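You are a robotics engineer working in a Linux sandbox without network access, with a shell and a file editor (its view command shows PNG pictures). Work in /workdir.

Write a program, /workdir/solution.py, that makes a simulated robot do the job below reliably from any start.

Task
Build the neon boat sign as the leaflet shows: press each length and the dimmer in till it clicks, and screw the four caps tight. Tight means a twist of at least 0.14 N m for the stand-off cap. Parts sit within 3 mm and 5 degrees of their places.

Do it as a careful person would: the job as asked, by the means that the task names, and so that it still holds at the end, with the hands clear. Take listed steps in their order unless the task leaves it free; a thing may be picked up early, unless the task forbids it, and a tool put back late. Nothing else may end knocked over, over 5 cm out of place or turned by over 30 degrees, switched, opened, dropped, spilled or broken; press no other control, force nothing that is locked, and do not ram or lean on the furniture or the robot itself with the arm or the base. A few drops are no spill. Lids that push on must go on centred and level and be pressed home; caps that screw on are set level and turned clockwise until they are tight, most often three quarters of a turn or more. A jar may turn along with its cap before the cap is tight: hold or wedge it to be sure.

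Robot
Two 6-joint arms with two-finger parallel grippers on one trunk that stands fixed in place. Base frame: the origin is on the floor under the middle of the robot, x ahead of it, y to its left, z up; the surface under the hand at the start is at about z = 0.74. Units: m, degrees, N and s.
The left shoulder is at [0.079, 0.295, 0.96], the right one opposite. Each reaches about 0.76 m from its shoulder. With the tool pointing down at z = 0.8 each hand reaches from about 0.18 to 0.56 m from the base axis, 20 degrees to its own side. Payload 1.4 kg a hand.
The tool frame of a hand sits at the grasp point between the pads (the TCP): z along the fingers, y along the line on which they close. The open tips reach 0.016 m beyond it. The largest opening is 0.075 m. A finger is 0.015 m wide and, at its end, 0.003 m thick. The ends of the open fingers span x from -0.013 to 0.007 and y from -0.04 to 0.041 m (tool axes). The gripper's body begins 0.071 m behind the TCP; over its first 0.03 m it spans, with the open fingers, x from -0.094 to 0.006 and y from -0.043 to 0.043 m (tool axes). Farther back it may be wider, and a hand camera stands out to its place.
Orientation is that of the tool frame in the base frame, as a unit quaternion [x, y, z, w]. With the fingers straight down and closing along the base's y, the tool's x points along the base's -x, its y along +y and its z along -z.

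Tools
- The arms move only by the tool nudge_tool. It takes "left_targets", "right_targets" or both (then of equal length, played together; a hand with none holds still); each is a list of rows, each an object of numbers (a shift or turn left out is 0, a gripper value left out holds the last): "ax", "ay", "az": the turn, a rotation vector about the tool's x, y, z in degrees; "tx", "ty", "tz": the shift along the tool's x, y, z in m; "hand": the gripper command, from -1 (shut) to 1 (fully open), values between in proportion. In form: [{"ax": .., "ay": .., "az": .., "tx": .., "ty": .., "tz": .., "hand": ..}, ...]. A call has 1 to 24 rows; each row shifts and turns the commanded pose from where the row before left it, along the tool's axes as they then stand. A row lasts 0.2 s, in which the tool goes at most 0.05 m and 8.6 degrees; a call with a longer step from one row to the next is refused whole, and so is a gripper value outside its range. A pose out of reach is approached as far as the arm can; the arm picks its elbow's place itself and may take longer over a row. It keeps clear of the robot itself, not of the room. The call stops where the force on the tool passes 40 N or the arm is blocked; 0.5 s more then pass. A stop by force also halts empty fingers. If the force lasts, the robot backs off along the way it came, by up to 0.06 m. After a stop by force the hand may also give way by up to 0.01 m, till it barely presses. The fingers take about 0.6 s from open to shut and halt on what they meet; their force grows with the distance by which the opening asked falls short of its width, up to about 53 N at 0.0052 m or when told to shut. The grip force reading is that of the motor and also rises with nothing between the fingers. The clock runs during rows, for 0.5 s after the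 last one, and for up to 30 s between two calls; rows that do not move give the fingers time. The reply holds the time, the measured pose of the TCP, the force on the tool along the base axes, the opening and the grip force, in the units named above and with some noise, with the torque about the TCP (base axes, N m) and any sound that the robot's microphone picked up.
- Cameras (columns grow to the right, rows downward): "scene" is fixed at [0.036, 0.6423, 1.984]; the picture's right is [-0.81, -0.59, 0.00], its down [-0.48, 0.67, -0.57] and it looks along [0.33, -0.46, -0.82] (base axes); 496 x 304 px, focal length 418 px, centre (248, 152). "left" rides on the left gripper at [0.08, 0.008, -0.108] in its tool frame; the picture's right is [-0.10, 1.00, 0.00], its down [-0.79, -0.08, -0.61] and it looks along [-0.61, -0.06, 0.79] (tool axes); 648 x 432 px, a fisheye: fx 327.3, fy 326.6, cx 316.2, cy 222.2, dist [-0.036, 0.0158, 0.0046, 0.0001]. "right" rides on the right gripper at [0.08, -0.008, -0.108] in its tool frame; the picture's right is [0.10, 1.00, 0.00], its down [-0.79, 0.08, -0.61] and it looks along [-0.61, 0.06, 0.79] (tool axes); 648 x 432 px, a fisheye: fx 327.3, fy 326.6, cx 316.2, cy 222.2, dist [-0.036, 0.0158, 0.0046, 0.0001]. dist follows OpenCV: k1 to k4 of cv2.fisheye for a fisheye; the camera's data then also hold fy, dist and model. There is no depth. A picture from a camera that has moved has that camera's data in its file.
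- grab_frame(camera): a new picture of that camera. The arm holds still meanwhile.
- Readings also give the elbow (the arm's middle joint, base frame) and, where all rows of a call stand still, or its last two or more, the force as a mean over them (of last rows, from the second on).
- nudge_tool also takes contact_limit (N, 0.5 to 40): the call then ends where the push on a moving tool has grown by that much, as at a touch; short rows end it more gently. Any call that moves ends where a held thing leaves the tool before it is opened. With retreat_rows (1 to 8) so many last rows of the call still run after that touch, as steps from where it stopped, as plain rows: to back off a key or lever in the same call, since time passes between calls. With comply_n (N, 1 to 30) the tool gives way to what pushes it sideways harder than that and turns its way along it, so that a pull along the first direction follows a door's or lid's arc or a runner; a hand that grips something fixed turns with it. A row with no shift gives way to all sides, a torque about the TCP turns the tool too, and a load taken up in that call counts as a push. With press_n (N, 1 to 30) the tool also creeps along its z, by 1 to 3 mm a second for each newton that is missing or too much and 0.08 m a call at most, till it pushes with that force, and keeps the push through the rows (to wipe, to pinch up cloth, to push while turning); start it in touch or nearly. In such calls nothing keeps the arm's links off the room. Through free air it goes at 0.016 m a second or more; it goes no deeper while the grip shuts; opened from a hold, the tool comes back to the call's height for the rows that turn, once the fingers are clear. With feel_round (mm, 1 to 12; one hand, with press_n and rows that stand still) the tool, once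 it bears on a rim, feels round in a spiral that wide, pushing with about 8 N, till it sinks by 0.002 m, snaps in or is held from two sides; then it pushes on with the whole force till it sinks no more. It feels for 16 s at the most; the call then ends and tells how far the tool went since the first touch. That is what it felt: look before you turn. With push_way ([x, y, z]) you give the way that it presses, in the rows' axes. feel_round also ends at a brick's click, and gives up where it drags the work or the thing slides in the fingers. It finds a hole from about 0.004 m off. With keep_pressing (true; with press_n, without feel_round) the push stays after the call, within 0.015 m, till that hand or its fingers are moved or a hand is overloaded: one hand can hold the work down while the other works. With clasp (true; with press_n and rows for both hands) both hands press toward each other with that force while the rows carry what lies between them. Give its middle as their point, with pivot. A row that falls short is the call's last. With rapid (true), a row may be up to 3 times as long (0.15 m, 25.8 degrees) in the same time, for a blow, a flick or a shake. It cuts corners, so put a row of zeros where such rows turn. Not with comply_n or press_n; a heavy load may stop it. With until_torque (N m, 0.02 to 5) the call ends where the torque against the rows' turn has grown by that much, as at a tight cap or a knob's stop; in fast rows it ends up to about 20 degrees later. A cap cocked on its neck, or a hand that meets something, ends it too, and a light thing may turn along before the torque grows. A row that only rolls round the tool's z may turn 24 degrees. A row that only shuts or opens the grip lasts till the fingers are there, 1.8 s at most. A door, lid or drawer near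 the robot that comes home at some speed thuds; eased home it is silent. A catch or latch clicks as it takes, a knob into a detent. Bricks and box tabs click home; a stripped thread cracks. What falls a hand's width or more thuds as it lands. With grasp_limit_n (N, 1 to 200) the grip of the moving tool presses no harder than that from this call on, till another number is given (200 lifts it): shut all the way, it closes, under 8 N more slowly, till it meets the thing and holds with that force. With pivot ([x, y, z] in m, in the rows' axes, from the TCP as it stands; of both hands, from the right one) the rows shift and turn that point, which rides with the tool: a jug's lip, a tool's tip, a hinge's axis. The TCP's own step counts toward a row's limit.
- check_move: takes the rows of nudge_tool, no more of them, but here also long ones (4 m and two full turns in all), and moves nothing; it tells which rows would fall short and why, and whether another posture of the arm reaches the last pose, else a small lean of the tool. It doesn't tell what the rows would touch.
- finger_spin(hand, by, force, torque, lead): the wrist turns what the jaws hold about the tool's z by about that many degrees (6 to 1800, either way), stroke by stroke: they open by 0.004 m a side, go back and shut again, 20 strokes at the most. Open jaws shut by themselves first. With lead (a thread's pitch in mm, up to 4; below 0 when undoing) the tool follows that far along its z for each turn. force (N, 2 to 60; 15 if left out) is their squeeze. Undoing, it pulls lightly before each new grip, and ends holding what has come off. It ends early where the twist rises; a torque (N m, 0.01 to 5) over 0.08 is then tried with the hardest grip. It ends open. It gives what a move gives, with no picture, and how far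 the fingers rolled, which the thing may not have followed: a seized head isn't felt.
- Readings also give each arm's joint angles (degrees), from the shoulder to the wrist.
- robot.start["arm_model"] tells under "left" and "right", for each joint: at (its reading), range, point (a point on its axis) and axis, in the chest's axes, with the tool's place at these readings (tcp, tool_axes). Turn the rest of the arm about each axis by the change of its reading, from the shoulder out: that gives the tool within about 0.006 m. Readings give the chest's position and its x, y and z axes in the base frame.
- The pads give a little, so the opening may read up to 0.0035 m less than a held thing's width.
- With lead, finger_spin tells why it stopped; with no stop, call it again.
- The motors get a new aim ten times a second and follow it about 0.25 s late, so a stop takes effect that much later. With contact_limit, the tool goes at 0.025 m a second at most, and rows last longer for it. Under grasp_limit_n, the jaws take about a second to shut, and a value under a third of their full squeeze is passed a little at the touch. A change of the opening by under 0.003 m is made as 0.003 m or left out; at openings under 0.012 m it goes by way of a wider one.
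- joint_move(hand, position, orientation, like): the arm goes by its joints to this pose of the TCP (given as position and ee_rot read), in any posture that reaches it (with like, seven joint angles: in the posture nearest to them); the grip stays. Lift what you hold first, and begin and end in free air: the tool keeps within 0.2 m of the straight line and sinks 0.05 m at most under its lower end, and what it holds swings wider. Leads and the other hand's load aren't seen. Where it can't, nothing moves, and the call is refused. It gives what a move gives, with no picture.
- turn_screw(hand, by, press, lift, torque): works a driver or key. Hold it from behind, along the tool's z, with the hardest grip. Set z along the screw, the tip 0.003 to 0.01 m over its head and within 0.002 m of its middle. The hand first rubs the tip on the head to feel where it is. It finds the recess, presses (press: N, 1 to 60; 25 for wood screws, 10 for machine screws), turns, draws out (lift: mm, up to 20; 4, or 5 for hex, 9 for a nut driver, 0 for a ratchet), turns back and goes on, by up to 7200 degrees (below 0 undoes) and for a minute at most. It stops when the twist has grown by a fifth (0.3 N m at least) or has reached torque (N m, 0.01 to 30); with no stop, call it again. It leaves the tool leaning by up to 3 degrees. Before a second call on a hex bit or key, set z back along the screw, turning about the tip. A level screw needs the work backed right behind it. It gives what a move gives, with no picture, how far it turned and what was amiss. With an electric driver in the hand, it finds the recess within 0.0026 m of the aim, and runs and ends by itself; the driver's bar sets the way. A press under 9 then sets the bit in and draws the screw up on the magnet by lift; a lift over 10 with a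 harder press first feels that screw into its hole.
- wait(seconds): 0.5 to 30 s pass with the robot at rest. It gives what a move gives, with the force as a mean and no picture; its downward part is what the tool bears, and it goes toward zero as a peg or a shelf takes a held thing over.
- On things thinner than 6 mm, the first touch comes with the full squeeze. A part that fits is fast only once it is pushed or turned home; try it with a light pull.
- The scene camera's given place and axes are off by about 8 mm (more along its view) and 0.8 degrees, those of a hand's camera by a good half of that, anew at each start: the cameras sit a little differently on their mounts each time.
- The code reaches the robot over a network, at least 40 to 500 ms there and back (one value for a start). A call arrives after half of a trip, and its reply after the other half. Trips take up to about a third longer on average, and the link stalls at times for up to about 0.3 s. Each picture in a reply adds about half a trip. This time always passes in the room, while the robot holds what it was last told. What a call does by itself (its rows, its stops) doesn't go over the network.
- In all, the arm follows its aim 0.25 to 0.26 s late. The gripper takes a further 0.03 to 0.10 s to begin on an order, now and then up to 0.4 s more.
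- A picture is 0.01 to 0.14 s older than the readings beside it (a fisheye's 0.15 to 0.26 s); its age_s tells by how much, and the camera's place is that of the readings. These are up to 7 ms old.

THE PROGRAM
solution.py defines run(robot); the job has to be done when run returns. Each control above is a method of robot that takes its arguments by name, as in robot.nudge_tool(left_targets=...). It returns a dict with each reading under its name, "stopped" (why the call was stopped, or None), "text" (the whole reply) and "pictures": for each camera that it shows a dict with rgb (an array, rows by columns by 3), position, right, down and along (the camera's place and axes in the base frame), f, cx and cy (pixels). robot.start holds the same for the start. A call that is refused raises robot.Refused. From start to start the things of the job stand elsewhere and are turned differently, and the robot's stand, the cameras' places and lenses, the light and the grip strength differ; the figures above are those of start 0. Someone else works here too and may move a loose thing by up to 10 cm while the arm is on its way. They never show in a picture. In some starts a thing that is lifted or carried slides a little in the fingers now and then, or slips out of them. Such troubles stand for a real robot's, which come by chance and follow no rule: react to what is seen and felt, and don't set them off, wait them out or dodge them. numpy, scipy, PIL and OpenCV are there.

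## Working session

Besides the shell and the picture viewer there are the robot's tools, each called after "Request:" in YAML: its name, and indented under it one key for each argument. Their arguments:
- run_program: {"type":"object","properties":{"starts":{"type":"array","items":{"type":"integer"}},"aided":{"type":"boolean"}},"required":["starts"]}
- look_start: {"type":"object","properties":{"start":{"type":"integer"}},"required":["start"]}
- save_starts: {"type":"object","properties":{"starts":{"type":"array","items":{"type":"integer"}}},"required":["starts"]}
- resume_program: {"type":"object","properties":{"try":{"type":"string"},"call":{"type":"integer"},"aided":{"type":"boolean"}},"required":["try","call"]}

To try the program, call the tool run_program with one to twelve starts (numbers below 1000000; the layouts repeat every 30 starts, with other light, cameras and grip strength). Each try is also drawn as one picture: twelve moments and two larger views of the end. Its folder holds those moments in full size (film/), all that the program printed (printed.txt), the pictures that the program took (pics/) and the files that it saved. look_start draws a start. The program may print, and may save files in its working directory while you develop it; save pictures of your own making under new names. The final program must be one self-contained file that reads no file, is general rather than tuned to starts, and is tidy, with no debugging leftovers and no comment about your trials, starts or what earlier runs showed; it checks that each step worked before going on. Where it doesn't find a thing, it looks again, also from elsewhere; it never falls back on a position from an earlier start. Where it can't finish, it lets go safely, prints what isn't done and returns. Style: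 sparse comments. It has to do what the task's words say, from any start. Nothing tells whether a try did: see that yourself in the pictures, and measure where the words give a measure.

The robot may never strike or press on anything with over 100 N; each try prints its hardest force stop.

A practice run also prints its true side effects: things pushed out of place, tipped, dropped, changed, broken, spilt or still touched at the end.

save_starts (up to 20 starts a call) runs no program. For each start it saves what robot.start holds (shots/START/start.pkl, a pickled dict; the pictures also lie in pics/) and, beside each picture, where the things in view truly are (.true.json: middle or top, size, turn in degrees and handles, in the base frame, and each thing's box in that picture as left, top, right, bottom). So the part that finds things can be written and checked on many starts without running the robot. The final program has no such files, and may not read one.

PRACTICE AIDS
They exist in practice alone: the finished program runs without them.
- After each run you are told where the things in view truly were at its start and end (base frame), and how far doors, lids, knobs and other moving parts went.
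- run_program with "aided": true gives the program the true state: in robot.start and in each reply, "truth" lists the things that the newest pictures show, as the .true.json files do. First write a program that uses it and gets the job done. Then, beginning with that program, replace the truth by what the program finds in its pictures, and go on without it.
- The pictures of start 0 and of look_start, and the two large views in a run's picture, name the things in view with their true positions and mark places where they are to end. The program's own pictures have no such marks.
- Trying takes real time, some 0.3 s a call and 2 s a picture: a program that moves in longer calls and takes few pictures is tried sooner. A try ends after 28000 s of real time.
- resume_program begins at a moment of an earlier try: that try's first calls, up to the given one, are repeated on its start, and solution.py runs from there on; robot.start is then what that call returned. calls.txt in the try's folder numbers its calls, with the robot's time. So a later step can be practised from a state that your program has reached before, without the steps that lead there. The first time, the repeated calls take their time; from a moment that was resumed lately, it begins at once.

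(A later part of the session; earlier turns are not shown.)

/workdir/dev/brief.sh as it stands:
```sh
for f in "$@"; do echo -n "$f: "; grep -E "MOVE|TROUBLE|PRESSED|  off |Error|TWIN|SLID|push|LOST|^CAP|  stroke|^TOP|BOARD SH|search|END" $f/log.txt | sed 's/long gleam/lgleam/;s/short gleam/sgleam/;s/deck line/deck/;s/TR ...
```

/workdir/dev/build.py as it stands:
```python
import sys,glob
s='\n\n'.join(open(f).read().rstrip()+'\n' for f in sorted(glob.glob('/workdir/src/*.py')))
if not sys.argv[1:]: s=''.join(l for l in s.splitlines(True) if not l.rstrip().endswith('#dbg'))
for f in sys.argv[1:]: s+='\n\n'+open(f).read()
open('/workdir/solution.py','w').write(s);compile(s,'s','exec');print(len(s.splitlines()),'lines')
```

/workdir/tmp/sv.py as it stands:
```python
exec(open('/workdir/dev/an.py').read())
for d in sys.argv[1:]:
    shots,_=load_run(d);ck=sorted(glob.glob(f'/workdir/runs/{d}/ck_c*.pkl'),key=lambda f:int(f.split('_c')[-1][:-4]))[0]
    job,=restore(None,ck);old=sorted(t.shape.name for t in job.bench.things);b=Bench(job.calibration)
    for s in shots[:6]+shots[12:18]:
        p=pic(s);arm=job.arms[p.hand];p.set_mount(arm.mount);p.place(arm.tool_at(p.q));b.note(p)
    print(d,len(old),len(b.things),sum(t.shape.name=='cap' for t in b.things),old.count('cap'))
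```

```bash
cd /workdir; for d in runs/019* runs/02*; do echo $d $(ls $d | wc -l) $(ls $d/pics | wc -l); done; ls -la runs/020_start20 runs/020_start20/pics | head -50; tail -3 runs/020_start20/log.txt | cut -c1-200
```

```text
runs/019_start0 10 6
runs/020_start1 28 876
runs/020_start10 26 676
runs/020_start12 26 734
runs/020_start20 9 28
runs/020_start28 26 662
runs/021_start26 1 6
runs/020_start20:
total 1512
drwxr-xr-x  4 agent agent    4096 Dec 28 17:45 .
drwxr-xr-x 54 agent agent    4096 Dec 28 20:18 ..
-rw-r--r--  1 agent agent   66163 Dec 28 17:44 calls.pkl
-rw-r--r--  1 agent agent     511 Jan  1  1970 calls.txt
drwxr-xr-x  2 agent agent    4096 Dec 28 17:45 film
-rw-r--r--  1 agent agent 1322244 Jan  1  1970 film.png
-rw-r--r--  1 agent agent    2949 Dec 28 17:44 log.txt
drwxr-xr-x  2 agent agent    4096 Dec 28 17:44 pics
-rw-r--r--  1 agent agent     601 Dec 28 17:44 printed.txt
-rw-r--r--  1 agent agent  117743 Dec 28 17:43 solution.py
-rw-r--r--  1 agent agent    5434 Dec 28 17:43 start.pkl

runs/020_start20/pics:
total 5736
drwxr-xr-x 2 agent agent   4096 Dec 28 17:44 .
drwxr-xr-x 4 agent agent   4096 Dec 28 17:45 ..
-rw-r--r-- 1 agent agent    273 Jan  1  1970 000_left.json
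-rw-r--r-- 1 agent agent 429397 Jan  1  1970 000_left.png
-rw-r--r-- 1 agent agent    274 Jan  1  1970 000_right.json
-rw-r--r-- 1 agent agent 394483 Jan  1  1970 000_right.png
-rw-r--r-- 1 agent agent    196 Jan  1  1970 000_scene.json
-rw-r--r-- 1 agent agent 218423 Jan  1  1970 000_scene.png
-rw-r--r-- 1 agent agent    271 Jan  1  1970 006_left.json
-rw-r--r-- 1 agent agent 423841 Jan  1  1970 006_left.png
-rw-r--r-- 1 agent agent    272 Jan  1  1970 009_left.json
-rw-r--r-- 1 agent agent 428754 Jan  1  1970 009_left.png
-rw-r--r-- 1 agent agent    273 Jan  1  1970 011_left.json
-rw-r--r-- 1 agent agent 435652 Jan  1  1970 011_left.png
-rw-r--r-- 1 agent agent    274 Jan  1  1970 014_left.json
-rw-r--r-- 1 agent agent 418095 Jan  1  1970 014_left.png
-rw-r--r-- 1 agent agent    273 Jan  1  1970 016_left.json
-rw-r--r-- 1 agent agent 427761 Jan  1  1970 016_left.png
-rw-r--r-- 1 agent agent    274 Jan  1  1970 019_left.json
-rw-r--r-- 1 agent agent 440987 Jan  1  1970 019_left.png
-rw-r--r-- 1 agent agent    272 Jan  1  1970 022_left.json
-rw-r--r-- 1 agent agent 426972 Jan  1  1970 022_left.png
-rw-r--r-- 1 agent agent    275 Jan  1  1970 024_left.json
-rw-r--r-- 1 agent agent 447169 Jan  1  1970 024_left.png
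-rw-r--r-- 1 agent agent    276 Jan  1  1970 027_left.json
-rw-r--r-- 1 agent agent 436250 Jan  1  1970 027_left.png
-rw-r--r-- 1 agent agent    276 Jan  1  1970 029_left.json
-rw-r--r-- 1 agent agent 425075 Jan  1  1970 029_left.png
-rw-r--r-- 1 agent agent    272 Jan  1  1970 032_left.json
-rw-r--r-- 1 agent agent 423024 Jan  1  1970 032_left.png
cv2.error: OpenCV(4.12.0) /io/opencv/modules/imgproc/src/imgwarp.cpp:1703: error: (-215:Assertion failed) !_map1.empty() in function 'remap'
```

```bash
cd /workdir; OMP_NUM_THREADS=1 python3 tmp/sv.py 020_start12 020_start1 020_start28; cat runs/020_start20/log.txt | tail -22 | cut -c1-200
```

```text
020_start12 20 20 4 4
020_start1 19 19 4 4
020_start28 21 21 5 5
  File "solution.py", line 609, in find_board_near
    fits = [fit_board(picture, places, align_board(picture, places, g), (0.03,) * 3 + (5,) * 3, (10, 8, 6, 4, 3, 3))
            ~~~~~~~~~^^^^^^^^^^^^^^^^^^^^^^^^^^^^^^^^^^^^^^^^^^^^^^^^^^^^^^^^^^^^^^^^^^^^^^^^^^^^^^^^^^^^^^^^^^^^^^^
  File "solution.py", line 579, in fit_board
    return Fit(measure, guess, spreads, reaches, apply(inv(guess), picture.tool[:3, 3]), start)
  File "solution.py", line 458, in __init__
    points, across, offset, size, found, visible, trust = (np.concatenate(c) for c in zip(*measure(self.pose, reach)))
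                                                                                      ~~~^^^^^^^^^^^^^^^^^^^^^^^^^^^^
  File "solution.py", line 576, in measure
    points, across, *found = shape_edges(picture, frame @ seat, shape, reach, clear, 1.0 if shape is STUD else 0.4)
                             ~~~~~~~~~~~^^^^^^^^^^^^^^^^^^^^^^^^^^^^^^^^^^^^^^^^^^^^^^^^^^^^^^^^^^^^^^^^^^^^^^^^^^^
  File "solution.py", line 489, in shape_edges
    found = measure_edges(picture, to_camera, points, across, reach, picture.mask(shape.colour, shade), clear)
  File "solution.py", line 428, in measure_edges
    rgb, member, free = sample(picture.rgb, at), sample(inside, at), sample(clear, at)
                        ~~~~~~^^^^^^^^^^^^^^^^^
  File "solution.py", line 345, in sample
    return cv2.remap(image, at[..., 0], at[..., 1], cv2.INTER_LINEAR)
           ~~~~~~~~~^^^^^^^^^^^^^^^^^^^^^^^^^^^^^^^^^^^^^^^^^^^^^^^^^
cv2.error: OpenCV(4.12.0) /io/opencv/modules/imgproc/src/imgwarp.cpp:1703: error: (-215:Assertion failed) !_map1.empty() in function 'remap'
```

```bash
cd /workdir; python3 dev/build.py dev/harness.py dev/x13.py
```

```text
2370 lines
```

Request:
run_program:
  starts: [1,10,12,20,28,0,26,18,16,22]
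  aided: true

```text
start 1: the program ran to its end; ended at 386 s after 227 calls; force stops 0; side effects: none; picture: runs/022_start1/film.png
truly, at the start (base frame, m): sign backboard middle [0.394, -0.17, 0.758], turned -174.0 degrees; neon wave middle [0.321, -0.596, 0.748], turned -126.0 degrees; neon wave middle [0.275, -0.461, 0.748], turned -33.0 degrees; neon hull middle [0.205, 0.146, 0.748], turned 87.0 degrees; neon deck line middle [0.542, 0.329, 0.746], turned 39.0 degrees; neon mast middle [0.267, 0.07, 0.746], turned 177.0 degrees; neon pennant middle [0.216, 0.325, 0.746], turned 75.0 degrees; neon mainsail middle [0.438, 0.08, 0.748], turned -20.0 degrees; neon jib middle [0.336, 0.048, 0.748], turned -177.0 degrees; neon sun middle [0.588, -0.513, 0.748], turned 171.0 degrees; neon horizon middle [0.461, -0.373, 0.746], turned 6.0 degrees; long neon gleam middle [0.521, 0.226, 0.746], turned 28.0 degrees; short neon gleam middle [0.287, 0.259, 0.746], turned 71.0 degrees; neon gull middle [0.47, -0.526, 0.748], turned 179.0 degrees; neon gull middle [0.483, -0.664, 0.748], turned 107.0 degrees; dimmer middle [0.524, 0.055, 0.75], turned -4.0 degrees
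truly, at the end (base frame, m): sign backboard middle [0.394, -0.17, 0.758], turned -175.0 degrees; neon wave middle [0.321, -0.596, 0.748], turned -126.0 degrees; neon wave middle [0.275, -0.461, 0.748], turned -33.0 degrees; neon hull middle [0.205, 0.146, 0.748], turned 87.0 degrees; neon deck line middle [0.542, 0.329, 0.746], turned 39.0 degrees; neon mast middle [0.276, 0.07, 0.748], turned -5.0 degrees; neon mainsail middle [0.4, -0.205, 0.776], turned -174.0 degrees; neon jib middle [0.336, 0.048, 0.748], turned -177.0 degrees; neon sun middle [0.588, -0.513, 0.748], turned 171.0 degrees; neon horizon middle [0.461, -0.373, 0.746], turned 6.0 degrees; long neon gleam middle [0.521, 0.226, 0.746], turned 28.0 degrees; short neon gleam middle [0.287, 0.259, 0.746], turned 71.0 degrees; neon gull middle [0.47, -0.526, 0.748], turned 179.0 degrees; neon gull middle [0.483, -0.664, 0.748], turned 107.0 degrees; dimmer middle [0.524, 0.055, 0.75], turned -4.0 degrees; stand-off cap middle [0.245, -0.3, 0.776], turned -162.0 degrees

start 10: the program ran to its end; ended at 426 s after 222 calls; force stops 0; side effects: none; picture: runs/022_start10/film.png
truly, at the start (base frame, m): sign backboard middle [0.487, -0.135, 0.758], turned -89.0 degrees; neon wave middle [0.285, -0.404, 0.748], turned -86.0 degrees; neon wave middle [0.684, -0.569, 0.748], turned 27.0 degrees; neon hull middle [0.294, 0.05, 0.748], turned -86.0 degrees; neon deck line middle [0.477, 0.347, 0.746], turned -34.0 degrees; neon mast middle [0.388, 0.132, 0.748], turned -3.0 degrees; neon pennant middle [0.284, 0.347, 0.746], turned 118.0 degrees; neon mainsail middle [0.699, 0.147, 0.748], turned -143.0 degrees; neon jib middle [0.504, 0.168, 0.748], turned -70.0 degrees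; neon sun middle [0.388, -0.612, 0.748], turned -120.0 degrees; neon horizon middle [0.495, -0.418, 0.746], turned 72.0 degrees; long neon gleam middle [0.721, 0.263, 0.746], turned -25.0 degrees; short neon gleam middle [0.387, 0.253, 0.746], turned -83.0 degrees; neon gull middle [0.568, -0.59, 0.748], turned -150.0 degrees; neon gull middle [0.42, -0.47, 0.748], turned 68.0 degrees; dimmer middle [0.356, 0.392, 0.75], turned 75.0 degrees
truly, at the end (base frame, m): sign backboard middle [0.487, -0.135, 0.758], turned -89.0 degrees; neon wave middle [0.285, -0.404, 0.748], turned -86.0 degrees; neon wave middle [0.684, -0.569, 0.748], turned 27.0 degrees; neon hull middle [0.294, 0.05, 0.748], turned -86.0 degrees; neon deck line middle [0.477, 0.347, 0.746], turned -34.0 degrees; neon mast middle [0.388, 0.132, 0.748], turned -3.0 degrees; neon pennant middle [0.284, 0.347, 0.746], turned 118.0 degrees; neon mainsail middle [0.522, -0.132, 0.776], turned -89.0 degrees; neon jib middle [0.504, 0.168, 0.748], turned -70.0 degrees; neon sun middle [0.388, -0.612, 0.748], turned -120.0 degrees; neon horizon middle [0.495, -0.418, 0.746], turned 72.0 degrees; long neon gleam middle [0.719, 0.26, 0.746], turned -24.0 degrees; short neon gleam middle [0.396, 0.254, 0.748], turned -84.0 degrees; neon gull middle [0.568, -0.59, 0.748], turned -150.0 degrees; neon gull middle [0.588, -0.186, 0.776], turned -90.0 degrees; dimmer middle [0.356, 0.392, 0.75], turned 75.0 degrees

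start 12: the program ran to its end; ended at 436 s after 216 calls; force stops 0; side effects: none; picture: runs/022_start12/film.png
truly, at the start (base frame, m): sign backboard middle [0.483, 0.054, 0.758], turned -93.0 degrees; neon wave middle [0.522, -0.346, 0.748], turned 80.0 degrees; neon wave middle [0.347, -0.353, 0.748], turned 172.0 degrees; neon hull middle [0.285, 0.309, 0.748], turned -86.0 degrees; neon deck line middle [0.294, 0.027, 0.746], turned -66.0 degrees; neon mast middle [0.373, 0.355, 0.748], turned 18.0 degrees; neon pennant middle [0.284, 0.156, 0.746], turned 128.0 degrees; neon mainsail middle [0.471, 0.354, 0.748], turned -171.0 degrees; neon jib middle [0.621, 0.32, 0.748], turned 4.0 degrees; neon sun middle [0.523, -0.214, 0.748], turned -71.0 degrees; neon horizon middle [0.679, -0.26, 0.746], turned 9.0 degrees; long neon gleam middle [0.29, 0.547, 0.746], turned 155.0 degrees; short neon gleam middle [0.635, 0.464, 0.746], turned -132.0 degrees; neon gull middle [0.378, -0.182, 0.748], turned -68.0 degrees; neon gull middle [0.616, -0.189, 0.748], turned 97.0 degrees; dimmer middle [0.469, 0.618, 0.75], turned -162.0 degrees
truly, at the end (base frame, m): sign backboard middle [0.482, 0.053, 0.758], turned -93.0 degrees; neon wave middle [0.522, -0.346, 0.748], turned 80.0 degrees; neon wave middle [0.347, -0.353, 0.748], turned 172.0 degrees; neon hull middle [0.426, 0.116, 0.776], turned -93.0 degrees; neon deck line middle [0.294, 0.027, 0.746], turned -66.0 degrees; neon mast middle [0.373, 0.355, 0.748], turned 18.0 degrees; neon pennant middle [0.274, 0.148, 0.748], turned 127.0 degrees; neon mainsail middle [0.471, 0.354, 0.748], turned -171.0 degrees; neon jib middle [0.621, 0.32, 0.748], turned 4.0 degrees;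 neon sun middle [0.523, -0.214, 0.748], turned -71.0 degrees; neon horizon middle [0.428, -0.272, 0.748], turned -29.0 degrees; long neon gleam middle [0.29, 0.547, 0.746], turned 155.0 degrees; neon gull middle [0.378, -0.182, 0.748], turned -68.0 degrees; neon gull middle [0.616, -0.189, 0.748], turned 97.0 degrees; dimmer middle [0.469, 0.618, 0.75], turned -162.0 degrees; stand-off cap middle [0.541, -0.486, 0.746], turned -67.0 degrees

start 20: the program ran to its end; ended at 425 s after 207 calls; force stops 0; side effects: none; picture: runs/022_start20/film.png
truly, at the start (base frame, m): sign backboard middle [0.405, -0.137, 0.758], turned 85.0 degrees; neon wave middle [0.356, -0.429, 0.748], turned -5.0 degrees; neon wave middle [0.315, -0.537, 0.748], turned -101.0 degrees; neon hull middle [0.407, 0.436, 0.748], turned -11.0 degrees; neon deck line middle [0.351, 0.369, 0.746], turned 171.0 degrees; neon mast middle [0.291, 0.144, 0.746], turned 165.0 degrees; neon pennant middle [0.6, 0.239, 0.746], turned 15.0 degrees; neon mainsail middle [0.592, 0.134, 0.748], turned -61.0 degrees; neon jib middle [0.409, 0.271, 0.748], turned -90.0 degrees; neon sun middle [0.757, -0.347, 0.748], turned 164.0 degrees; neon horizon middle [0.306, -0.367, 0.746], turned -5.0 degrees; long neon gleam middle [0.409, 0.185, 0.746], turned 72.0 degrees; short neon gleam middle [0.317, 0.301, 0.746], turned 0.0 degrees; neon gull middle [0.465, -0.626, 0.748], turned 50.0 degrees; neon gull middle [0.489, -0.503, 0.748], turned 9.0 degrees; dimmer middle [0.567, 0.326, 0.75], turned -24.0 degrees
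truly, at the end (base frame, m): sign backboard middle [0.405, -0.137, 0.758], turned 85.0 degrees; neon wave middle [0.356, -0.429, 0.748], turned -5.0 degrees; neon wave middle [0.315, -0.537, 0.748], turned -101.0 degrees; neon hull middle [0.407, 0.436, 0.748], turned -11.0 degrees; neon deck line middle [0.349, 0.357, 0.748], turned 171.0 degrees; neon mast middle [0.303, 0.141, 0.748], turned -15.0 degrees; neon pennant middle [0.6, 0.239, 0.746], turned 15.0 degrees; neon mainsail middle [0.369, -0.137, 0.776], turned 85.0 degrees; neon jib middle [0.409, 0.271, 0.748], turned -90.0 degrees; neon sun middle [0.757, -0.347, 0.748], turned 164.0 degrees; neon horizon middle [0.306, -0.367, 0.746], turned -5.0 degrees; long neon gleam middle [0.409, 0.185, 0.746], turned 72.0 degrees; short neon gleam middle [0.317, 0.301, 0.746], turned 0.0 degrees; neon gull middle [0.465, -0.626, 0.748], turned 50.0 degrees; neon gull middle [0.489, -0.503, 0.748], turned 9.0 degrees; dimmer middle [0.567, 0.326, 0.75], turned -24.0 degrees

start 28: the program ran to its end; ended at 339 s after 175 calls; force stops 0; side effects: none; picture: runs/022_start28/film.png
truly, at the start (base frame, m): sign backboard middle [0.376, -0.019, 0.758], turned 99.0 degrees; neon wave middle [0.293, -0.5, 0.748], turned -98.0 degrees; neon wave middle [0.576, -0.328, 0.748], turned 77.0 degrees; neon hull middle [0.499, 0.511, 0.748], turned -16.0 degrees; neon deck line middle [0.368, 0.299, 0.746], turned 93.0 degrees; neon mast middle [0.219, 0.314, 0.746], turned 0.0 degrees; neon pennant middle [0.29, 0.276, 0.746], turned -65.0 degrees; neon mainsail middle [0.479, 0.26, 0.748], turned -80.0 degrees; neon jib middle [0.475, 0.384, 0.748], turned -17.0 degrees; neon sun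 middle [0.263, -0.26, 0.748], turned -3.0 degrees; neon horizon middle [0.572, -0.168, 0.746], turned 86.0 degrees; long neon gleam middle [0.252, 0.531, 0.746], turned 58.0 degrees; short neon gleam middle [0.354, 0.214, 0.746], turned -26.0 degrees; neon gull middle [0.357, -0.323, 0.748], turned 91.0 degrees; neon gull middle [0.226, -0.49, 0.748], turned -165.0 degrees; dimmer middle [0.29, 0.42, 0.75], turned -167.0 degrees
truly, at the end (base frame, m): sign backboard middle [0.376, -0.019, 0.758], turned 99.0 degrees; neon wave middle [0.293, -0.5, 0.748], turned -98.0 degrees; neon wave middle [0.576, -0.328, 0.748], turned 77.0 degrees; neon hull middle [0.499, 0.511, 0.748], turned -16.0 degrees; neon deck line middle [0.368, 0.299, 0.746], turned 93.0 degrees; neon mast middle [0.219, 0.314, 0.746], turned 0.0 degrees; neon pennant middle [0.297, 0.28, 0.748], turned -66.0 degrees; neon mainsail middle [0.479, 0.26, 0.748], turned -80.0 degrees; neon jib middle [0.363, -0.135, 0.776], turned 98.0 degrees; neon sun middle [0.263, -0.26, 0.748], turned -3.0 degrees; neon horizon middle [0.572, -0.168, 0.746], turned 86.0 degrees; long neon gleam middle [0.243, 0.535, 0.748], turned 58.0 degrees; short neon gleam middle [0.354, 0.214, 0.746], turned -26.0 degrees; neon gull middle [0.357, -0.323, 0.748], turned 91.0 degrees; neon gull middle [0.226, -0.49, 0.748], turned -165.0 degrees; dimmer middle [0.29, 0.42, 0.75], turned -167.0 degrees

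start 0: the program ran to its end; ended at 465 s after 258 calls; force stops 0; side effects: none; picture: runs/022_start0/film.png
truly, at the start (base frame, m): sign backboard middle [0.495, -0.05, 0.758], turned -90.0 degrees; neon wave middle [0.399, -0.376, 0.748], turned -92.0 degrees; neon wave middle [0.662, -0.372, 0.748], turned 89.0 degrees; neon hull middle [0.308, 0.091, 0.748], turned -84.0 degrees; neon deck line middle [0.458, 0.213, 0.746], turned -102.0 degrees; neon mast middle [0.41, 0.268, 0.748], turned 5.0 degrees; neon pennant middle [0.743, 0.376, 0.746], turned 158.0 degrees; neon mainsail middle [0.554, 0.204, 0.748], turned -88.0 degrees; neon jib middle [0.534, 0.327, 0.748], turned -88.0 degrees; neon sun middle [0.605, -0.577, 0.748], turned 45.0 degrees; neon horizon middle [0.397, -0.584, 0.746], turned 77.0 degrees; long neon gleam middle [0.649, 0.191, 0.746], turned 115.0 degrees; short neon gleam middle [0.553, 0.428, 0.746], turned 7.0 degrees; neon gull middle [0.455, -0.283, 0.748], turned -98.0 degrees; neon gull middle [0.517, -0.362, 0.748], turned 102.0 degrees; dimmer middle [0.337, 0.258, 0.75], turned 63.0 degrees
truly, at the end (base frame, m): sign backboard middle [0.495, -0.05, 0.758], turned -90.0 degrees; neon wave middle [0.399, -0.376, 0.748], turned -92.0 degrees; neon wave middle [0.662, -0.372, 0.748], turned 89.0 degrees; neon hull middle [0.308, 0.091, 0.748], turned -84.0 degrees; neon deck line middle [0.458, 0.213, 0.746], turned -102.0 degrees; neon mast middle [0.41, 0.268, 0.748], turned 5.0 degrees; neon pennant middle [0.744, 0.376, 0.746], turned 157.0 degrees; neon mainsail middle [0.554, 0.204, 0.748], turned -88.0 degrees; neon jib middle [0.534, 0.327, 0.748], turned -88.0 degrees; neon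 sun middle [0.513, -0.158, 0.776], turned -90.0 degrees; neon horizon middle [0.397, -0.584, 0.746], turned 77.0 degrees; long neon gleam middle [0.649, 0.191, 0.746], turned 115.0 degrees; short neon gleam middle [0.551, 0.439, 0.748], turned 10.0 degrees; neon gull middle [0.455, -0.283, 0.748], turned -98.0 degrees; neon gull middle [0.517, -0.362, 0.748], turned 102.0 degrees; dimmer middle [0.337, 0.258, 0.75], turned 63.0 degrees

start 26: the program ran to its end; ended at 619 s after 302 calls; force stops 0; side effects: none; picture: runs/022_start26/film.png
truly, at the start (base frame, m): sign backboard middle [0.495, -0.1, 0.758], turned -90.0 degrees; neon wave middle [0.513, -0.384, 0.748], turned -106.0 degrees; neon wave middle [0.323, -0.132, 0.748], turned -88.0 degrees; neon hull middle [0.356, 0.184, 0.748], turned -91.0 degrees; neon deck line middle [0.545, 0.432, 0.746], turned 90.0 degrees; neon mast middle [0.451, 0.207, 0.746], turned 169.0 degrees; neon pennant middle [0.324, 0.023, 0.746], turned 16.0 degrees; neon mainsail middle [0.55, 0.14, 0.748], turned -98.0 degrees; neon jib middle [0.547, 0.266, 0.748], turned 115.0 degrees; neon sun middle [0.408, -0.364, 0.748], turned 93.0 degrees; neon horizon middle [0.68, -0.401, 0.746], turned 47.0 degrees; long neon gleam middle [0.713, 0.261, 0.746], turned 85.0 degrees; short neon gleam middle [0.421, 0.363, 0.746], turned 166.0 degrees; neon gull middle [0.356, -0.47, 0.748], turned -51.0 degrees; neon gull middle [0.368, -0.58, 0.748], turned -170.0 degrees; dimmer middle [0.661, 0.05, 0.75], turned -4.0 degrees
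truly, at the end (base frame, m): sign backboard middle [0.495, -0.1, 0.758], turned -90.0 degrees; neon wave middle [0.513, -0.384, 0.748], turned -106.0 degrees; neon wave middle [0.323, -0.132, 0.748], turned -88.0 degrees; neon hull middle [0.356, 0.184, 0.748], turned -91.0 degrees; neon deck line middle [0.535, 0.432, 0.748], turned 88.0 degrees; neon mast middle [0.451, 0.207, 0.746], turned 169.0 degrees; neon pennant middle [0.324, 0.023, 0.746], turned 16.0 degrees; neon mainsail middle [0.531, -0.097, 0.776], turned -90.0 degrees; neon jib middle [0.547, 0.266, 0.748], turned 115.0 degrees; neon sun middle [0.408, -0.364, 0.748], turned 93.0 degrees; neon horizon middle [0.673, -0.393, 0.748], turned 45.0 degrees; long neon gleam middle [0.713, 0.261, 0.746], turned 85.0 degrees; short neon gleam middle [0.421, 0.363, 0.746], turned 166.0 degrees; neon gull middle [0.356, -0.47, 0.748], turned -51.0 degrees; neon gull middle [0.368, -0.58, 0.748], turned -170.0 degrees; dimmer middle [0.661, 0.05, 0.75], turned -4.0 degrees

start 18: the program ran to its end; ended at 354 s after 193 calls; force stops 0; side effects: none; picture: runs/022_start18/film.png
truly, at the start (base frame, m): sign backboard middle [0.37, -0.05, 0.758], turned -90.0 degrees; neon wave middle [0.291, -0.294, 0.748], turned 170.0 degrees; neon wave middle [0.566, -0.482, 0.748], turned -46.0 degrees; neon hull middle [0.258, 0.241, 0.748], turned -77.0 degrees; neon deck line middle [0.252, 0.438, 0.746], turned 80.0 degrees; neon mast middle [0.35, 0.231, 0.746], turned -15.0 degrees; neon pennant middle [0.527, 0.333, 0.746], turned 127.0 degrees; neon mainsail middle [0.479, 0.203, 0.748], turned -83.0 degrees; neon jib middle [0.454, 0.318, 0.748], turned 179.0 degrees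; neon sun middle [0.464, -0.302, 0.748], turned 131.0 degrees; neon horizon middle [0.561, -0.262, 0.746], turned -97.0 degrees; long neon gleam middle [0.637, 0.384, 0.746], turned 125.0 degrees; short neon gleam middle [0.369, 0.372, 0.746], turned -44.0 degrees; neon gull middle [0.395, -0.468, 0.748], turned -104.0 degrees; neon gull middle [0.355, -0.364, 0.748], turned 22.0 degrees; dimmer middle [0.326, 0.459, 0.75], turned 39.0 degrees
truly, at the end (base frame, m): sign backboard middle [0.37, -0.05, 0.758], turned -90.0 degrees; neon wave middle [0.291, -0.294, 0.748], turned 170.0 degrees; neon wave middle [0.566, -0.482, 0.748], turned -46.0 degrees; neon hull middle [0.31, 0.011, 0.776], turned -90.0 degrees; neon deck line middle [0.252, 0.438, 0.746], turned 80.0 degrees; neon mast middle [0.418, 0.01, 0.776], turned 89.0 degrees; neon pennant middle [0.527, 0.333, 0.746], turned 127.0 degrees; neon mainsail middle [0.479, 0.203, 0.748], turned -83.0 degrees; neon jib middle [0.401, 0.064, 0.776], turned -90.0 degrees; neon sun middle [0.464, -0.302, 0.748], turned 131.0 degrees; neon horizon middle [0.561, -0.262, 0.746], turned -97.0 degrees; long neon gleam middle [0.637, 0.384, 0.746], turned 125.0 degrees; short neon gleam middle [0.375, 0.379, 0.748], turned -43.0 degrees; neon gull middle [0.395, -0.468, 0.748], turned -104.0 degrees; neon gull middle [0.355, -0.364, 0.748], turned 22.0 degrees; dimmer middle [0.326, 0.459, 0.75], turned 39.0 degrees

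start 16: the program ran to its end; ended at 502 s after 296 calls; force stops 0; side effects: none; picture: runs/022_start16/film.png
truly, at the start (base frame, m): sign backboard middle [0.507, -0.169, 0.758], turned -83.0 degrees; neon wave middle [0.308, -0.404, 0.748], turned 79.0 degrees; neon wave middle [0.564, -0.489, 0.748], turned 90.0 degrees; neon hull middle [0.352, 0.136, 0.748], turned -88.0 degrees; neon deck line middle [0.477, 0.147, 0.748], turned -84.0 degrees; neon mast middle [0.537, 0.38, 0.746], turned 80.0 degrees; neon pennant middle [0.424, 0.062, 0.746], turned -33.0 degrees; neon mainsail middle [0.571, 0.101, 0.748], turned -65.0 degrees; neon jib middle [0.539, 0.26, 0.748], turned 101.0 degrees; neon sun middle [0.473, -0.705, 0.748], turned 47.0 degrees; neon horizon middle [0.438, -0.525, 0.746], turned 102.0 degrees; long neon gleam middle [0.72, 0.138, 0.746], turned -23.0 degrees; short neon gleam middle [0.337, 0.262, 0.746], turned -3.0 degrees; neon gull middle [0.657, -0.504, 0.748], turned -46.0 degrees; neon gull middle [0.628, -0.648, 0.748], turned -35.0 degrees; dimmer middle [0.432, 0.262, 0.75], turned 131.0 degrees
truly, at the end (base frame, m): sign backboard middle [0.503, -0.167, 0.758], turned -82.0 degrees; neon wave middle [0.308, -0.404, 0.748], turned 79.0 degrees; neon wave middle [0.564, -0.489, 0.748], turned 90.0 degrees; neon hull middle [0.352, 0.136, 0.748], turned -88.0 degrees; neon deck line middle [0.477, 0.147, 0.748], turned -84.0 degrees; neon mast middle [0.537, 0.38, 0.746], turned 80.0 degrees; neon mainsail middle [0.571, 0.101, 0.748], turned -65.0 degrees; neon jib middle [0.539, 0.26, 0.748], turned 101.0 degrees; neon sun middle [0.537, -0.272, 0.776], turned -81.0 degrees; neon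 horizon middle [0.427, -0.527, 0.748], turned 103.0 degrees; long neon gleam middle [0.72, 0.14, 0.746], turned -24.0 degrees; neon gull middle [0.657, -0.504, 0.748], turned -46.0 degrees; neon gull middle [0.628, -0.648, 0.748], turned -35.0 degrees; stand-off cap middle [0.594, 0.007, 0.776], turned -35.0 degrees; stand-off cap middle [0.571, -0.585, 0.746], turned 151.0 degrees; stand-off cap middle [0.739, -0.448, 0.746], turned -127.0 degrees

start 22: the program ran to its end; ended at 426 s after 175 calls; force stops 0; side effects: none; picture: runs/022_start22/film.png
truly, at the start (base frame, m): sign backboard middle [0.514, -0.169, 0.758], turned -91.0 degrees; neon wave middle [0.328, -0.461, 0.748], turned -101.0 degrees; neon wave middle [0.607, -0.603, 0.748], turned -81.0 degrees; neon hull middle [0.394, 0.185, 0.748], turned -100.0 degrees; neon deck line middle [0.46, 0.113, 0.748], turned -83.0 degrees; neon mast middle [0.462, 0.332, 0.746], turned -173.0 degrees; neon pennant middle [0.739, 0.147, 0.746], turned -131.0 degrees; neon mainsail middle [0.544, 0.122, 0.748], turned -90.0 degrees; neon jib middle [0.649, 0.333, 0.748], turned 179.0 degrees; neon sun middle [0.451, -0.454, 0.748], turned -120.0 degrees; neon horizon middle [0.686, -0.481, 0.746], turned -5.0 degrees; long neon gleam middle [0.657, 0.156, 0.746], turned 4.0 degrees; short neon gleam middle [0.401, 0.325, 0.746], turned 74.0 degrees; neon gull middle [0.421, -0.712, 0.748], turned -137.0 degrees; neon gull middle [0.402, -0.555, 0.748], turned 2.0 degrees; dimmer middle [0.555, 0.263, 0.75], turned 32.0 degrees
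truly, at the end (base frame, m): sign backboard middle [0.514, -0.169, 0.758], turned -91.0 degrees; neon wave middle [0.328, -0.461, 0.748], turned -101.0 degrees; neon wave middle [0.607, -0.603, 0.748], turned -81.0 degrees; neon hull middle [0.394, 0.185, 0.748], turned -100.0 degrees; neon deck line middle [0.46, 0.113, 0.748], turned -83.0 degrees; neon mast middle [0.462, 0.332, 0.746], turned -173.0 degrees; neon pennant middle [0.739, 0.147, 0.746], turned -131.0 degrees; neon mainsail middle [0.544, 0.122, 0.748], turned -90.0 degrees; neon jib middle [0.649, 0.333, 0.748], turned 179.0 degrees; neon sun middle [0.451, -0.454, 0.748], turned -120.0 degrees; neon horizon middle [0.686, -0.481, 0.746], turned -5.0 degrees; long neon gleam middle [0.657, 0.156, 0.746], turned 4.0 degrees; neon gull middle [0.421, -0.712, 0.748], turned -137.0 degrees; dimmer middle [0.555, 0.263, 0.75], turned 32.0 degrees; stand-off cap middle [0.337, -0.592, 0.746], turned -87.0 degrees; stand-off cap middle [0.515, -0.575, 0.746], turned -88.0 degrees
```

```bash
cd /workdir; sed -i 's/\/^TOP\/{printf " TOP";next}/\/^TOP\/{printf " %s%s",($4=="poke"||$5=="poke"?"POKE":"REGRIP"),substr($3,1,1);next}/' dev/brief.sh; bash dev/brief.sh runs/022_start{1,10,12,20,28,0,26,18,16,22} | sed 's/\[LOST rolled\]/+/g; s/?\{6,\}/?…?/g' | cut -c1-700; ls -la --time-style=full-iso runs/022*/log.txt | awk '{print $7,$9}' | cut -c1-8,19-
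```

```text
runs/022_start1: ; pennant@104 l9.3R [!otherside ]; pennant@125 l10.9R [!otherside ]; pennant@145 l12.8R [!otherside ]; pennant@164 l2.4R [!otherside ]; pennant@183 l18.7R [!a pose is out of reach ]; pennant@189 l19.2R [!otherside ] [!notthere ]; mast@212 l0.2R +; mainsail@229 r1.0. OK30; cap@268 r0.8......; SCREW@326 r 134 135 135 [END 385.8]
runs/022_start10: ; lgleam@122 l1.5R [!otherside ]; lgleam@145 l2.6R [!otherside ]; lgleam@167 l3.3R [!otherside ]; lgleam@189 l1.2R [!otherside ]; lgleam@215 l3.8R [!otherside ]; lgleam@237 l2.4R [!otherside ]; lgleam@258 l4.3R [!otherside ]; sgleam@281 l0.3R +; mainsail@300 l7.1M; mainsail@332 r1.9. OK22; gull@381 r5.5. OK22 [END 426.1]
runs/022_start12: ; horizon@119 r3.8M [!do not get round the horizon ]; horizon@141 r4.1M [!do not get round the horizon ]; horizon@161 r4.5M [!do not get round the horizon ]; horizon@181 r5.3M; horizon@209 r0.2R +; pennant@235 l0.1R +; hull@254 l0.9. OK30; cap@291 r0.3..; SCREW@343 r 134 134 2* 134 [END 435.5]
runs/022_start20: ; deck@120 l0.1R +; mast@141 r0.1R +; mainsail@168 l11.2M; mainsail@207 l5.1M; mainsail@241 r0.7. NO. POKEr OK37; cap@307 r0.0...; SCREW@354 r 142 141 142 [END 424.5]
runs/022_start28: ; pennant@110 l0.2R +; lgleam@133 l0.0R +; jib@149 l4.1M; jib@173 l0.7. NO. POKEr OK30; cap@230 r2.4..; SCREW@267 l 142 142 142 [END 338.5]
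runs/022_start0: ; pennant@117 l2.2R [!otherside ]; pennant@141 l3.2R [!otherside ]; pennant@161 l3.9R [!otherside ]; pennant@187 l3.0R [!otherside ]; pennant@211 l4.2R [!otherside ]; pennant@235 l3.8R [!otherside ]; pennant@255 l5.5R [!otherside ]; sgleam@280 l0.1R +; sun@298 r5.4M; sun@331 r0.8. NO. POKEr OK22; cap@387 r4.9M; cap@417 l0.7~. [END 465.1]
runs/022_start26: ; horizon@118 r1.4R [!otherside ]; horizon@139 r2.4R [!otherside ]; horizon@161 r3.0R [!otherside ]; horizon@182 r1.9R [!otherside ]; horizon@205 r3.2R +; deck@235 l0.3R +; mainsail@256 r5.5 [!do not get round the mainsail ]; mainsail@286 r7.0M; mainsail@316 r0.6. NO. REGRIPr OK37?…? [LOST no dimmer can be found within reach] [END 618.4]
runs/022_start18: ; mast@115 l0.4R; mast@134 l0.5. OK14; sgleam@173 l0.2R [!otherside ]; sgleam@196 l0.9R +; jib@215 l4.0M; jib@240 l0.4. OK14; hull@279 l4.3M; hull@302 l0.2~~. NO14. POKEl OK22 [END 353.9]
runs/022_start16: ; lgleam@109 l1.4R [!otherside ]; lgleam@127 l2.6R [!otherside ]; lgleam@149 l3.2R [!otherside ]; lgleam@172 l1.5R [!otherside ]; lgleam@195 l4.0R [!otherside ]; lgleam@213 l2.8R [!otherside ]; lgleam@232 l4.5R [!notthere ]; horizon@259 r0.2R [!otherside ]; horizon@280 r0.9R [!otherside ]; horizon@299 r1.3R +; sun@314 r4.9M; sun@338 r1.0. OK30; cap@367 r1.2...; SCREW@415 l 104 104 104 104 [END 501.5]
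runs/022_start22: ?…? [LOST no pennant can be found within reach] [END 426.0]
20:59:29 runs/022_start0/log.txt
20:57:47 runs/022_start1/log.txt
20:57:27 runs/022_start10/log.txt
20:59:13 runs/022_start12/log.txt
21:01:51 runs/022_start16/log.txt
20:55:58 runs/022_start18/log.txt
20:58:41 runs/022_start20/log.txt
20:56:35 runs/022_start22/log.txt
21:05:21 runs/022_start26/log.txt
20:55:05 runs/022_start28/log.txt
```

```bash
cd /workdir; for s in 1 10 0 26 16 18 20 28 12; do echo "== $s"; grep -E "^MOVE.* roll |touch miss|drag miss|crease|ROLLED|close " runs/022_start$s/log.txt | awk '/^MOVE/{printf "\n"; i=index($0,"from"); printf "%s %s | ",$2,substr($0,i,22); i=index($0,"hold"); printf "%s",substr($0,i,36); r=1; next} /crease/{c=$2;next} /close /{if(r) printf " z%s c%s",$NF,c;next} /ROLLED/{printf " OK";next} {sub(/ *(touch|drag) miss/,""); sub(/w 0.*/,""); printf " %s",$0; if(++k%2==0) r=0}' | sed 's/  */ /g' | cut -c1-220; echo; done
```

```text
== 1

pennant from [0.23 0.32 0.74] | hold [ 3.52 -2.73 28.62] tilt 15 t 1 z-0.6 c0.68 [0.26 0.04 0.03] F [-0.9 -0.5 7.8] [-10.34 9.69 -6.85] F [ 1.1 -0.9 2.6] 
pennant from [0.23 0.32 0.74] | hold [ 3.52 -2.73 28.62] tilt 15 t 1 z-0.5 c0.71 [-0.69 1.39 -0.36] F [ 0.5 1. 10.8] [-10.49 8.81 -9.41] F [0. 1.2 2.7] 
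pennant from [0.23 0.32 0.74] | hold [ 3.52 -2.73 28.62] tilt 15 t 1 z-0.6 c0.69 [-0.8 0.41 0.05] F [0. 2.3 9.5] [-11.82 9.81 -8.17] F [-0.7 -0.7 3.4] 
pennant from [0.23 0.32 0.74] | hold [-5.65 1.92 28.85] tilt 31 t 1 z-0.1 c0.73 [ 1.14 -3.07 -0.58] F [1. 0.7 9.2] [ 8.24 -11.6 -7.99] F [1.4 0.9 3.9] 
pennant from [0.22 0.32 0.74] | hold [ 8.89 0.69 29.27] tilt 34 t 1
pennant from [0.22 0.32 0.74] | hold [ 3.52 -2.73 28.62] tilt 15 t 1 z-0.5 c0.66 [ 1.42 -1.72 -0.53] F [-0.8 1.9 12.9] [ -4.24 -19.73 2.12] F [ 4.1 0.6 17.1] 
mast from [0.27 0.06 0.74] | hold [ 6.4 -0.71 28.75] tilt 8 t 21 z-1.2 c0.11 [0.33 0.62 0.05] F [-2.4 2.8 7.4] [-2.53 -8.99 -7.09] F [-2.2 2.3 8.1] OK

== 10

long from [0.71 0.27 0.74] | hold [-7.34 -0.77 28.35] tilt 48 t 1 z0.2 c0.07 [-0.76 -0.74 -2.49] F [-10.8 -0.7 4.9] [ -3.09 -15.04 -9.04] F [-8.2 0. 6.2] 
long from [0.71 0.27 0.74] | hold [-5.98 -2.52 28.35] tilt 48 t 1 z-0.9 c0.07 [ 2.83 1.2 -1.1 ] F [-9.9 0.1 4.8] [ 3.16 -10.35 -7.49] F [-10.3 0.2 7. ] 
long from [0.71 0.26 0.74] | hold [-10.05 -0.54 26.89] tilt 52 z-0.6 c0.07 [ 3.2 0.98 -1.76] F [-12.3 0.3 4.5] [ 1.09 3.79 -11.07] F [-12.4 -0.9 3.2] 
long from [0.71 0.27 0.74] | hold [ 5.67 -0.67 29.02] tilt 42 t 1 z2.4 c0.06 [-3.46 -3.23 -3.04] F [-14.3 0.1 3.7] [-4.09 -0.99 -6.04] F [-5.7 0.4 3.3] 
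long from [0.71 0.27 0.74] | hold [-2.82 -2.95 29.02] tilt 42 t 2 z-0.6 c0.08 [ 2.35 1.17 -1.37] F [ 2.4 -0.3 5.7] [ 6.58 -11.43 -7.31] F [ 4.3 -1.5 7.4] 
long from [0.71 0.27 0.74] | hold [ 6.55 0.94 29.02] tilt 42 t 2 z1.0 c0.07 [-1.43 -1.01 -3.33] F [-5.3 -0.2 4.7] [ 4.8 -12.34 -9.72] F [-14.3 1.5 6. ] 
long from [0.71 0.26 0.74] | hold [-16.47 -3. 28.27] tilt 41 z0.3 c0.06 [-1.06 -0.61 -2.81] F [-14.9 1. 6.1] [ -3.59 4.45 -13. ] F [-4.2 0.7 4. ] 
short from [0.37 0.26 0.74] | hold [ 6.4 -0.71 28.75] tilt 8 t 28 z-0.2 c0.04 [ 0.3 -0.64 -0.53] F [-1.5 1.4 6. ] [-0.97 -4.79 -8.13] F [-2.2 0.1 5.9] OK

== 0

pennant from [0.74 0.38 0.74] | hold [ 7.34 1.55 28.78] tilt 49 t 1 z-0.6 c0.52 [ 0.43 -0.17 -2.39] F [-5.9 -1.5 4.9] [ 3.68 -10.83 -6.58] F [-5.5 0.1 6.1] 
pennant from [0.74 0.38 0.74] | hold [ 8.19 1.28 28.35] tilt 48 t 1 z-1.2 c0.50 [ 0.09 0.9 -2.04] F [-4.8 -0.4 5.9] [ 6.38 -11.05 -8.2 ] F [-0.1 1.3 6.8] 
pennant from [0.74 0.38 0.74] | hold [ 7.82 -0.81 28.11] tilt 54 t 1 z-1.9 c0.49 [-0.44 -0.24 -1.31] F [-6.2 -2.4 5.3] [-0.69 -7.86 -4.7 ] F [-3. 0.1 4.4] 
pennant from [0.74 0.37 0.74] | hold [-5.32 -4.61 27.65] tilt 52 t 1 z-2.7 c0.51 [ 0.55 1.05 -0.87] F [ 1.9 -0.6 4. ] [ 1.56 -6.36 -8.69] F [-5.4 -0.9 7.5] 
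pennant from [0.74 0.38 0.74] | hold [ 9.69 4.05 27.65] tilt 52 t 2 z-2.0 c0.50 [-0.49 0.71 -1.61] F [-7.5 -0.6 4.6] [ 7.32 -8.39 -8.48] F [-9.8 -0.1 9.4] 
pennant from [0.74 0.37 0.74] | hold [-10.8 -4.68 27.59] tilt 47 z-2.0 c0.48 [ 2.75 2.6 -1.7 ] F [-12.3 -2.4 4.2] [ -0.99 4.64 -11.68] F [5.1 1.7 4.1] 
pennant from [0.74 0.38 0.74] | hold [ 7.82 -0.81 28.11] tilt 54 t 2 z-1.3 c0.44 [-2.1 -2.72 -1.2 ] F [-10.6 -2.2 5.6] [-2.42 -9.25 -4.67] F [2.8 0.2 4.4] 
short from [0.55 0.43 0.74] | hold [ 2.93 -0.57 29.72] tilt 14 t 2 z-0.9 c0.08 [-0.97 -0.01 -1.84] F [-5.4 -1.1 5.3] [-3.45 -9.02 -8.66] F [-2.5 -1.1 7.4] OK

== 26

horizon from [ 0.68 -0.4 0.7 | hold [-6.55 0.94 29.02] tilt 42 t 1 z-0.9 c0.48 [ 0.05 -1.34 -0.85] F [-6.3 1.9 4.5] [-5.87 -9. -8.19] F [-15.4 3.3 4.8] 
horizon from [ 0.68 -0.4 0.7 | hold [-8.67 -0.86 27.65] tilt 52 t 1 z-0.4 c0.51 [ 1.86 -3.16 -1.03] F [-6.6 2.2 4.6] [ 1.07 -6.65 -8.34] F [-6.5 1.8 2.7] 
horizon from [ 0.68 -0.4 0.7 | hold [-20.15 1.91 30.04] tilt 36 z-0.5 c0.56 [ 2.03 -4.98 -0.05] F [-13.2 3.6 5.1] [ 2.88 -25.53 8.75] F [-1.3 0.4 4.5] 
horizon from [ 0.68 -0.4 0.7 | hold [ 5.4 -4.68 27.59] tilt 47 t 1 z-1.6 c0.57 [-1.42 3.89 -2.16] F [-4.3 0.5 5. ] [ 1.74 6.32 -10.44] F [ 1.2 -0.9 4.4] 
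horizon from [ 0.68 -0.4 0.7 | hold [13.16 2.83 30.04] tilt 36 t 2 z-1.0 c0.57 [ 0.69 0.55 -0.17] F [-0.8 1.2 4.2] [-6.38 -6.27 -4.52] F [-6.4 0.7 7. ] OK
deck from [0.55 0.43 0.74] | hold [ 6.4 -0.71 28.75] tilt 8 t 23 z-0.4 c0.45 [-1.06 1.24 -0.06] F [-4.1 -1.7 4.6] [-1.82 -2.19 -6.75] F [ 1. -1. 3.5] OK

== 16

long from [0.71 0.14 0.74] | hold [-7.34 -0.77 28.35] tilt 48 t 1 z2.6 c0.07 [ 1.56 0.5 -4.45] F [-2.7 0.9 2.9] [ -0.1 -7.19 -11.77] F [-2.9 0.6 7.6] 
long from [0.71 0.14 0.74] | hold [-5.98 -2.52 28.35] tilt 48 t 1 z-1.0 c0.06 [-0.72 1.14 -1.37] F [-9.2 1.9 5.7] [ 0.53 -8.95 -7.4 ] F [-9.4 1.4 7.5] 
long from [0.71 0.14 0.74] | hold [-19.57 -0.88 27.59] tilt 47 z-0.6 c0.09 [-0.5 0.04 -2.15] F [-9.4 1.9 5.3] [ -2.49 9.09 -11.54] F [-9.7 2.3 4.8] 
long from [0.71 0.14 0.74] | hold [ 7.34 -3. 27.59] tilt 47 t 1 z-1.7 c0.06 [-5.39 -1.16 -0.72] F [-8.4 1.5 4.8] [ -2.56 -7.76 -10.97] F [-1. 0.6 3.2] 
long from [0.71 0.14 0.74] | hold [-4.22 -3.86 28.35] tilt 48 t 1 z2.0 c0.07 [ 0.22 -1.49 -3.91] F [-6.8 2. 3.5] [ 2.36 -5.98 -10.33] F [ 2.1 -1.1 5.7] 
long from [0.71 0.14 0.74] | hold [ 8.77 -0.88 27.59] tilt 47 t 2 z0.8 c0.04 [-1.05 -0.58 -2.91] F [-6. 1.5 2.9] [ 2.16 -2.53 -13.69] F [-12.3 3.2 4.8] 
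long from [0.71 0.14 0.74] | hold [-8.77 -0.88 27.59] tilt 47 t 2 z6.9 c0.07 [-0.53 0.25 -8.97] F [-5.1 1.1 5.4] [ -6.2 -7.28 -19.53] F [ 4.1 -0.6 6.6] 
horizon from [ 0.43 -0.53 0.7 | hold [-6.4 -0.71 28.75] tilt 8 t 25 z-1.7 c0.43 [-1.52 -0.72 0.55] F [-3.1 0.3 6.5] [ -2.53 -17.32 6.79] F [-4.3 4.3 10.2] 
horizon from [ 0.43 -0.53 0.7 | hold [ 0.66 -0.54 29.96] tilt 25 t 2 z-0.0 c0.47 [-2.31 0.45 -0.88] F [-1.9 1.8 5.7] [ -1.67 -19.15 5.25] F [-1.6 2.9 9.2] 
horizon from [ 0.43 -0.53 0.7 | hold [22.24 0.6 28.75] tilt 8 t 29 z-0.7 c0.45 [ 0.19 -0.48 -0.5 ] F [-5.6 2.9 6.4] [ 6.94 -1.69 -7.44] F [-2.3 2.4 5.7] OK

== 18

mast from [0.35 0.23 0.74] | hold [ 6.4 -0.71 28.75] tilt 8 t 11 z-1.4 c0.50 [-0.7 0.92 0.21] F [-0.8 -0.5 5.1] [-2.08 2.34 -6.49] F [ 0.7 -0.3 3.3] OK
short from [0.36 0.37 0.74] | hold [ 6.4 -0.71 28.75] tilt 8 t 17 z-0.6 c0.04 [-0.35 -0.37 -2.18] F [-1.7 0. 5.6] [-2.99 -4.93 -9.38] F [-0.2 1. 4.9] 
short from [0.36 0.37 0.74] | hold [-0.66 -0.54 29.96] tilt 25 t 1 z-0.6 c0.06 [-0.22 -1.86 -1.72] F [-1.3 -1.5 4.4] [-0.11 -5.77 -7.98] F [-0.2 0.9 3.9] OK

== 20

deck from [0.35 0.37 0.74] | hold [-6.4 -0.71 28.75] tilt 8 t 12 z-2.0 c0.31 [-1.04 -0.36 1.07] F [ 0.3 -1.6 8.8] [ 4.26 -6.85 -5.34] F [0.1 0. 7.9] OK
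mast from [0.29 0.14 0.74] | hold [-2.93 -0.57 29.72] tilt 14 t 1 z-0.5 c0.11 [-0.74 -0.13 -1.21] F [-4.7 -8.4 4.5] [ 3. -8.08 -8.27] F [0.7 2.2 7.3] OK

== 28

pennant from [0.29 0.27 0.74] | hold [ 6.4 -0.71 28.75] tilt 8 t 11 z-0.8 c0.03 [-0.39 -0.26 0.31] F [-3.7 -0.5 9.4] [-3.67 -2.92 -7.23] F [-1.6 -1.2 5.3] OK
long from [0.26 0.52 0.74] | hold [ 6.4 -0.71 28.75] tilt 8 t 13 z-1.7 c0.50 [ 0.44 -0.12 0.48] F [-3.6 -1.5 8. ] [-5.56 -6.33 -6.33] F [-0.6 -0.6 8.2] OK

== 12

horizon from [ 0.41 -0.29 0.7 | hold [ 6.4 -0.71 28.75] tilt 8 t 20 z-2.5 c0.52 [ 0.58 -0.14 1.25] F [-0.1 0.5 8. ] [-2.22 -7.27 -6.13] F [1.7 0.1 7.2] OK
pennant from [0.28 0.15 0.74] | hold [-6.4 -0.71 28.75] tilt 8 t 23 z-0.6 c0.42 [1.06 0.11 0.03] F [-2.4 0.7 7.6] [ 5.73 1.24 -7.7 ] F [-1.4 1. 5.7] OK
```

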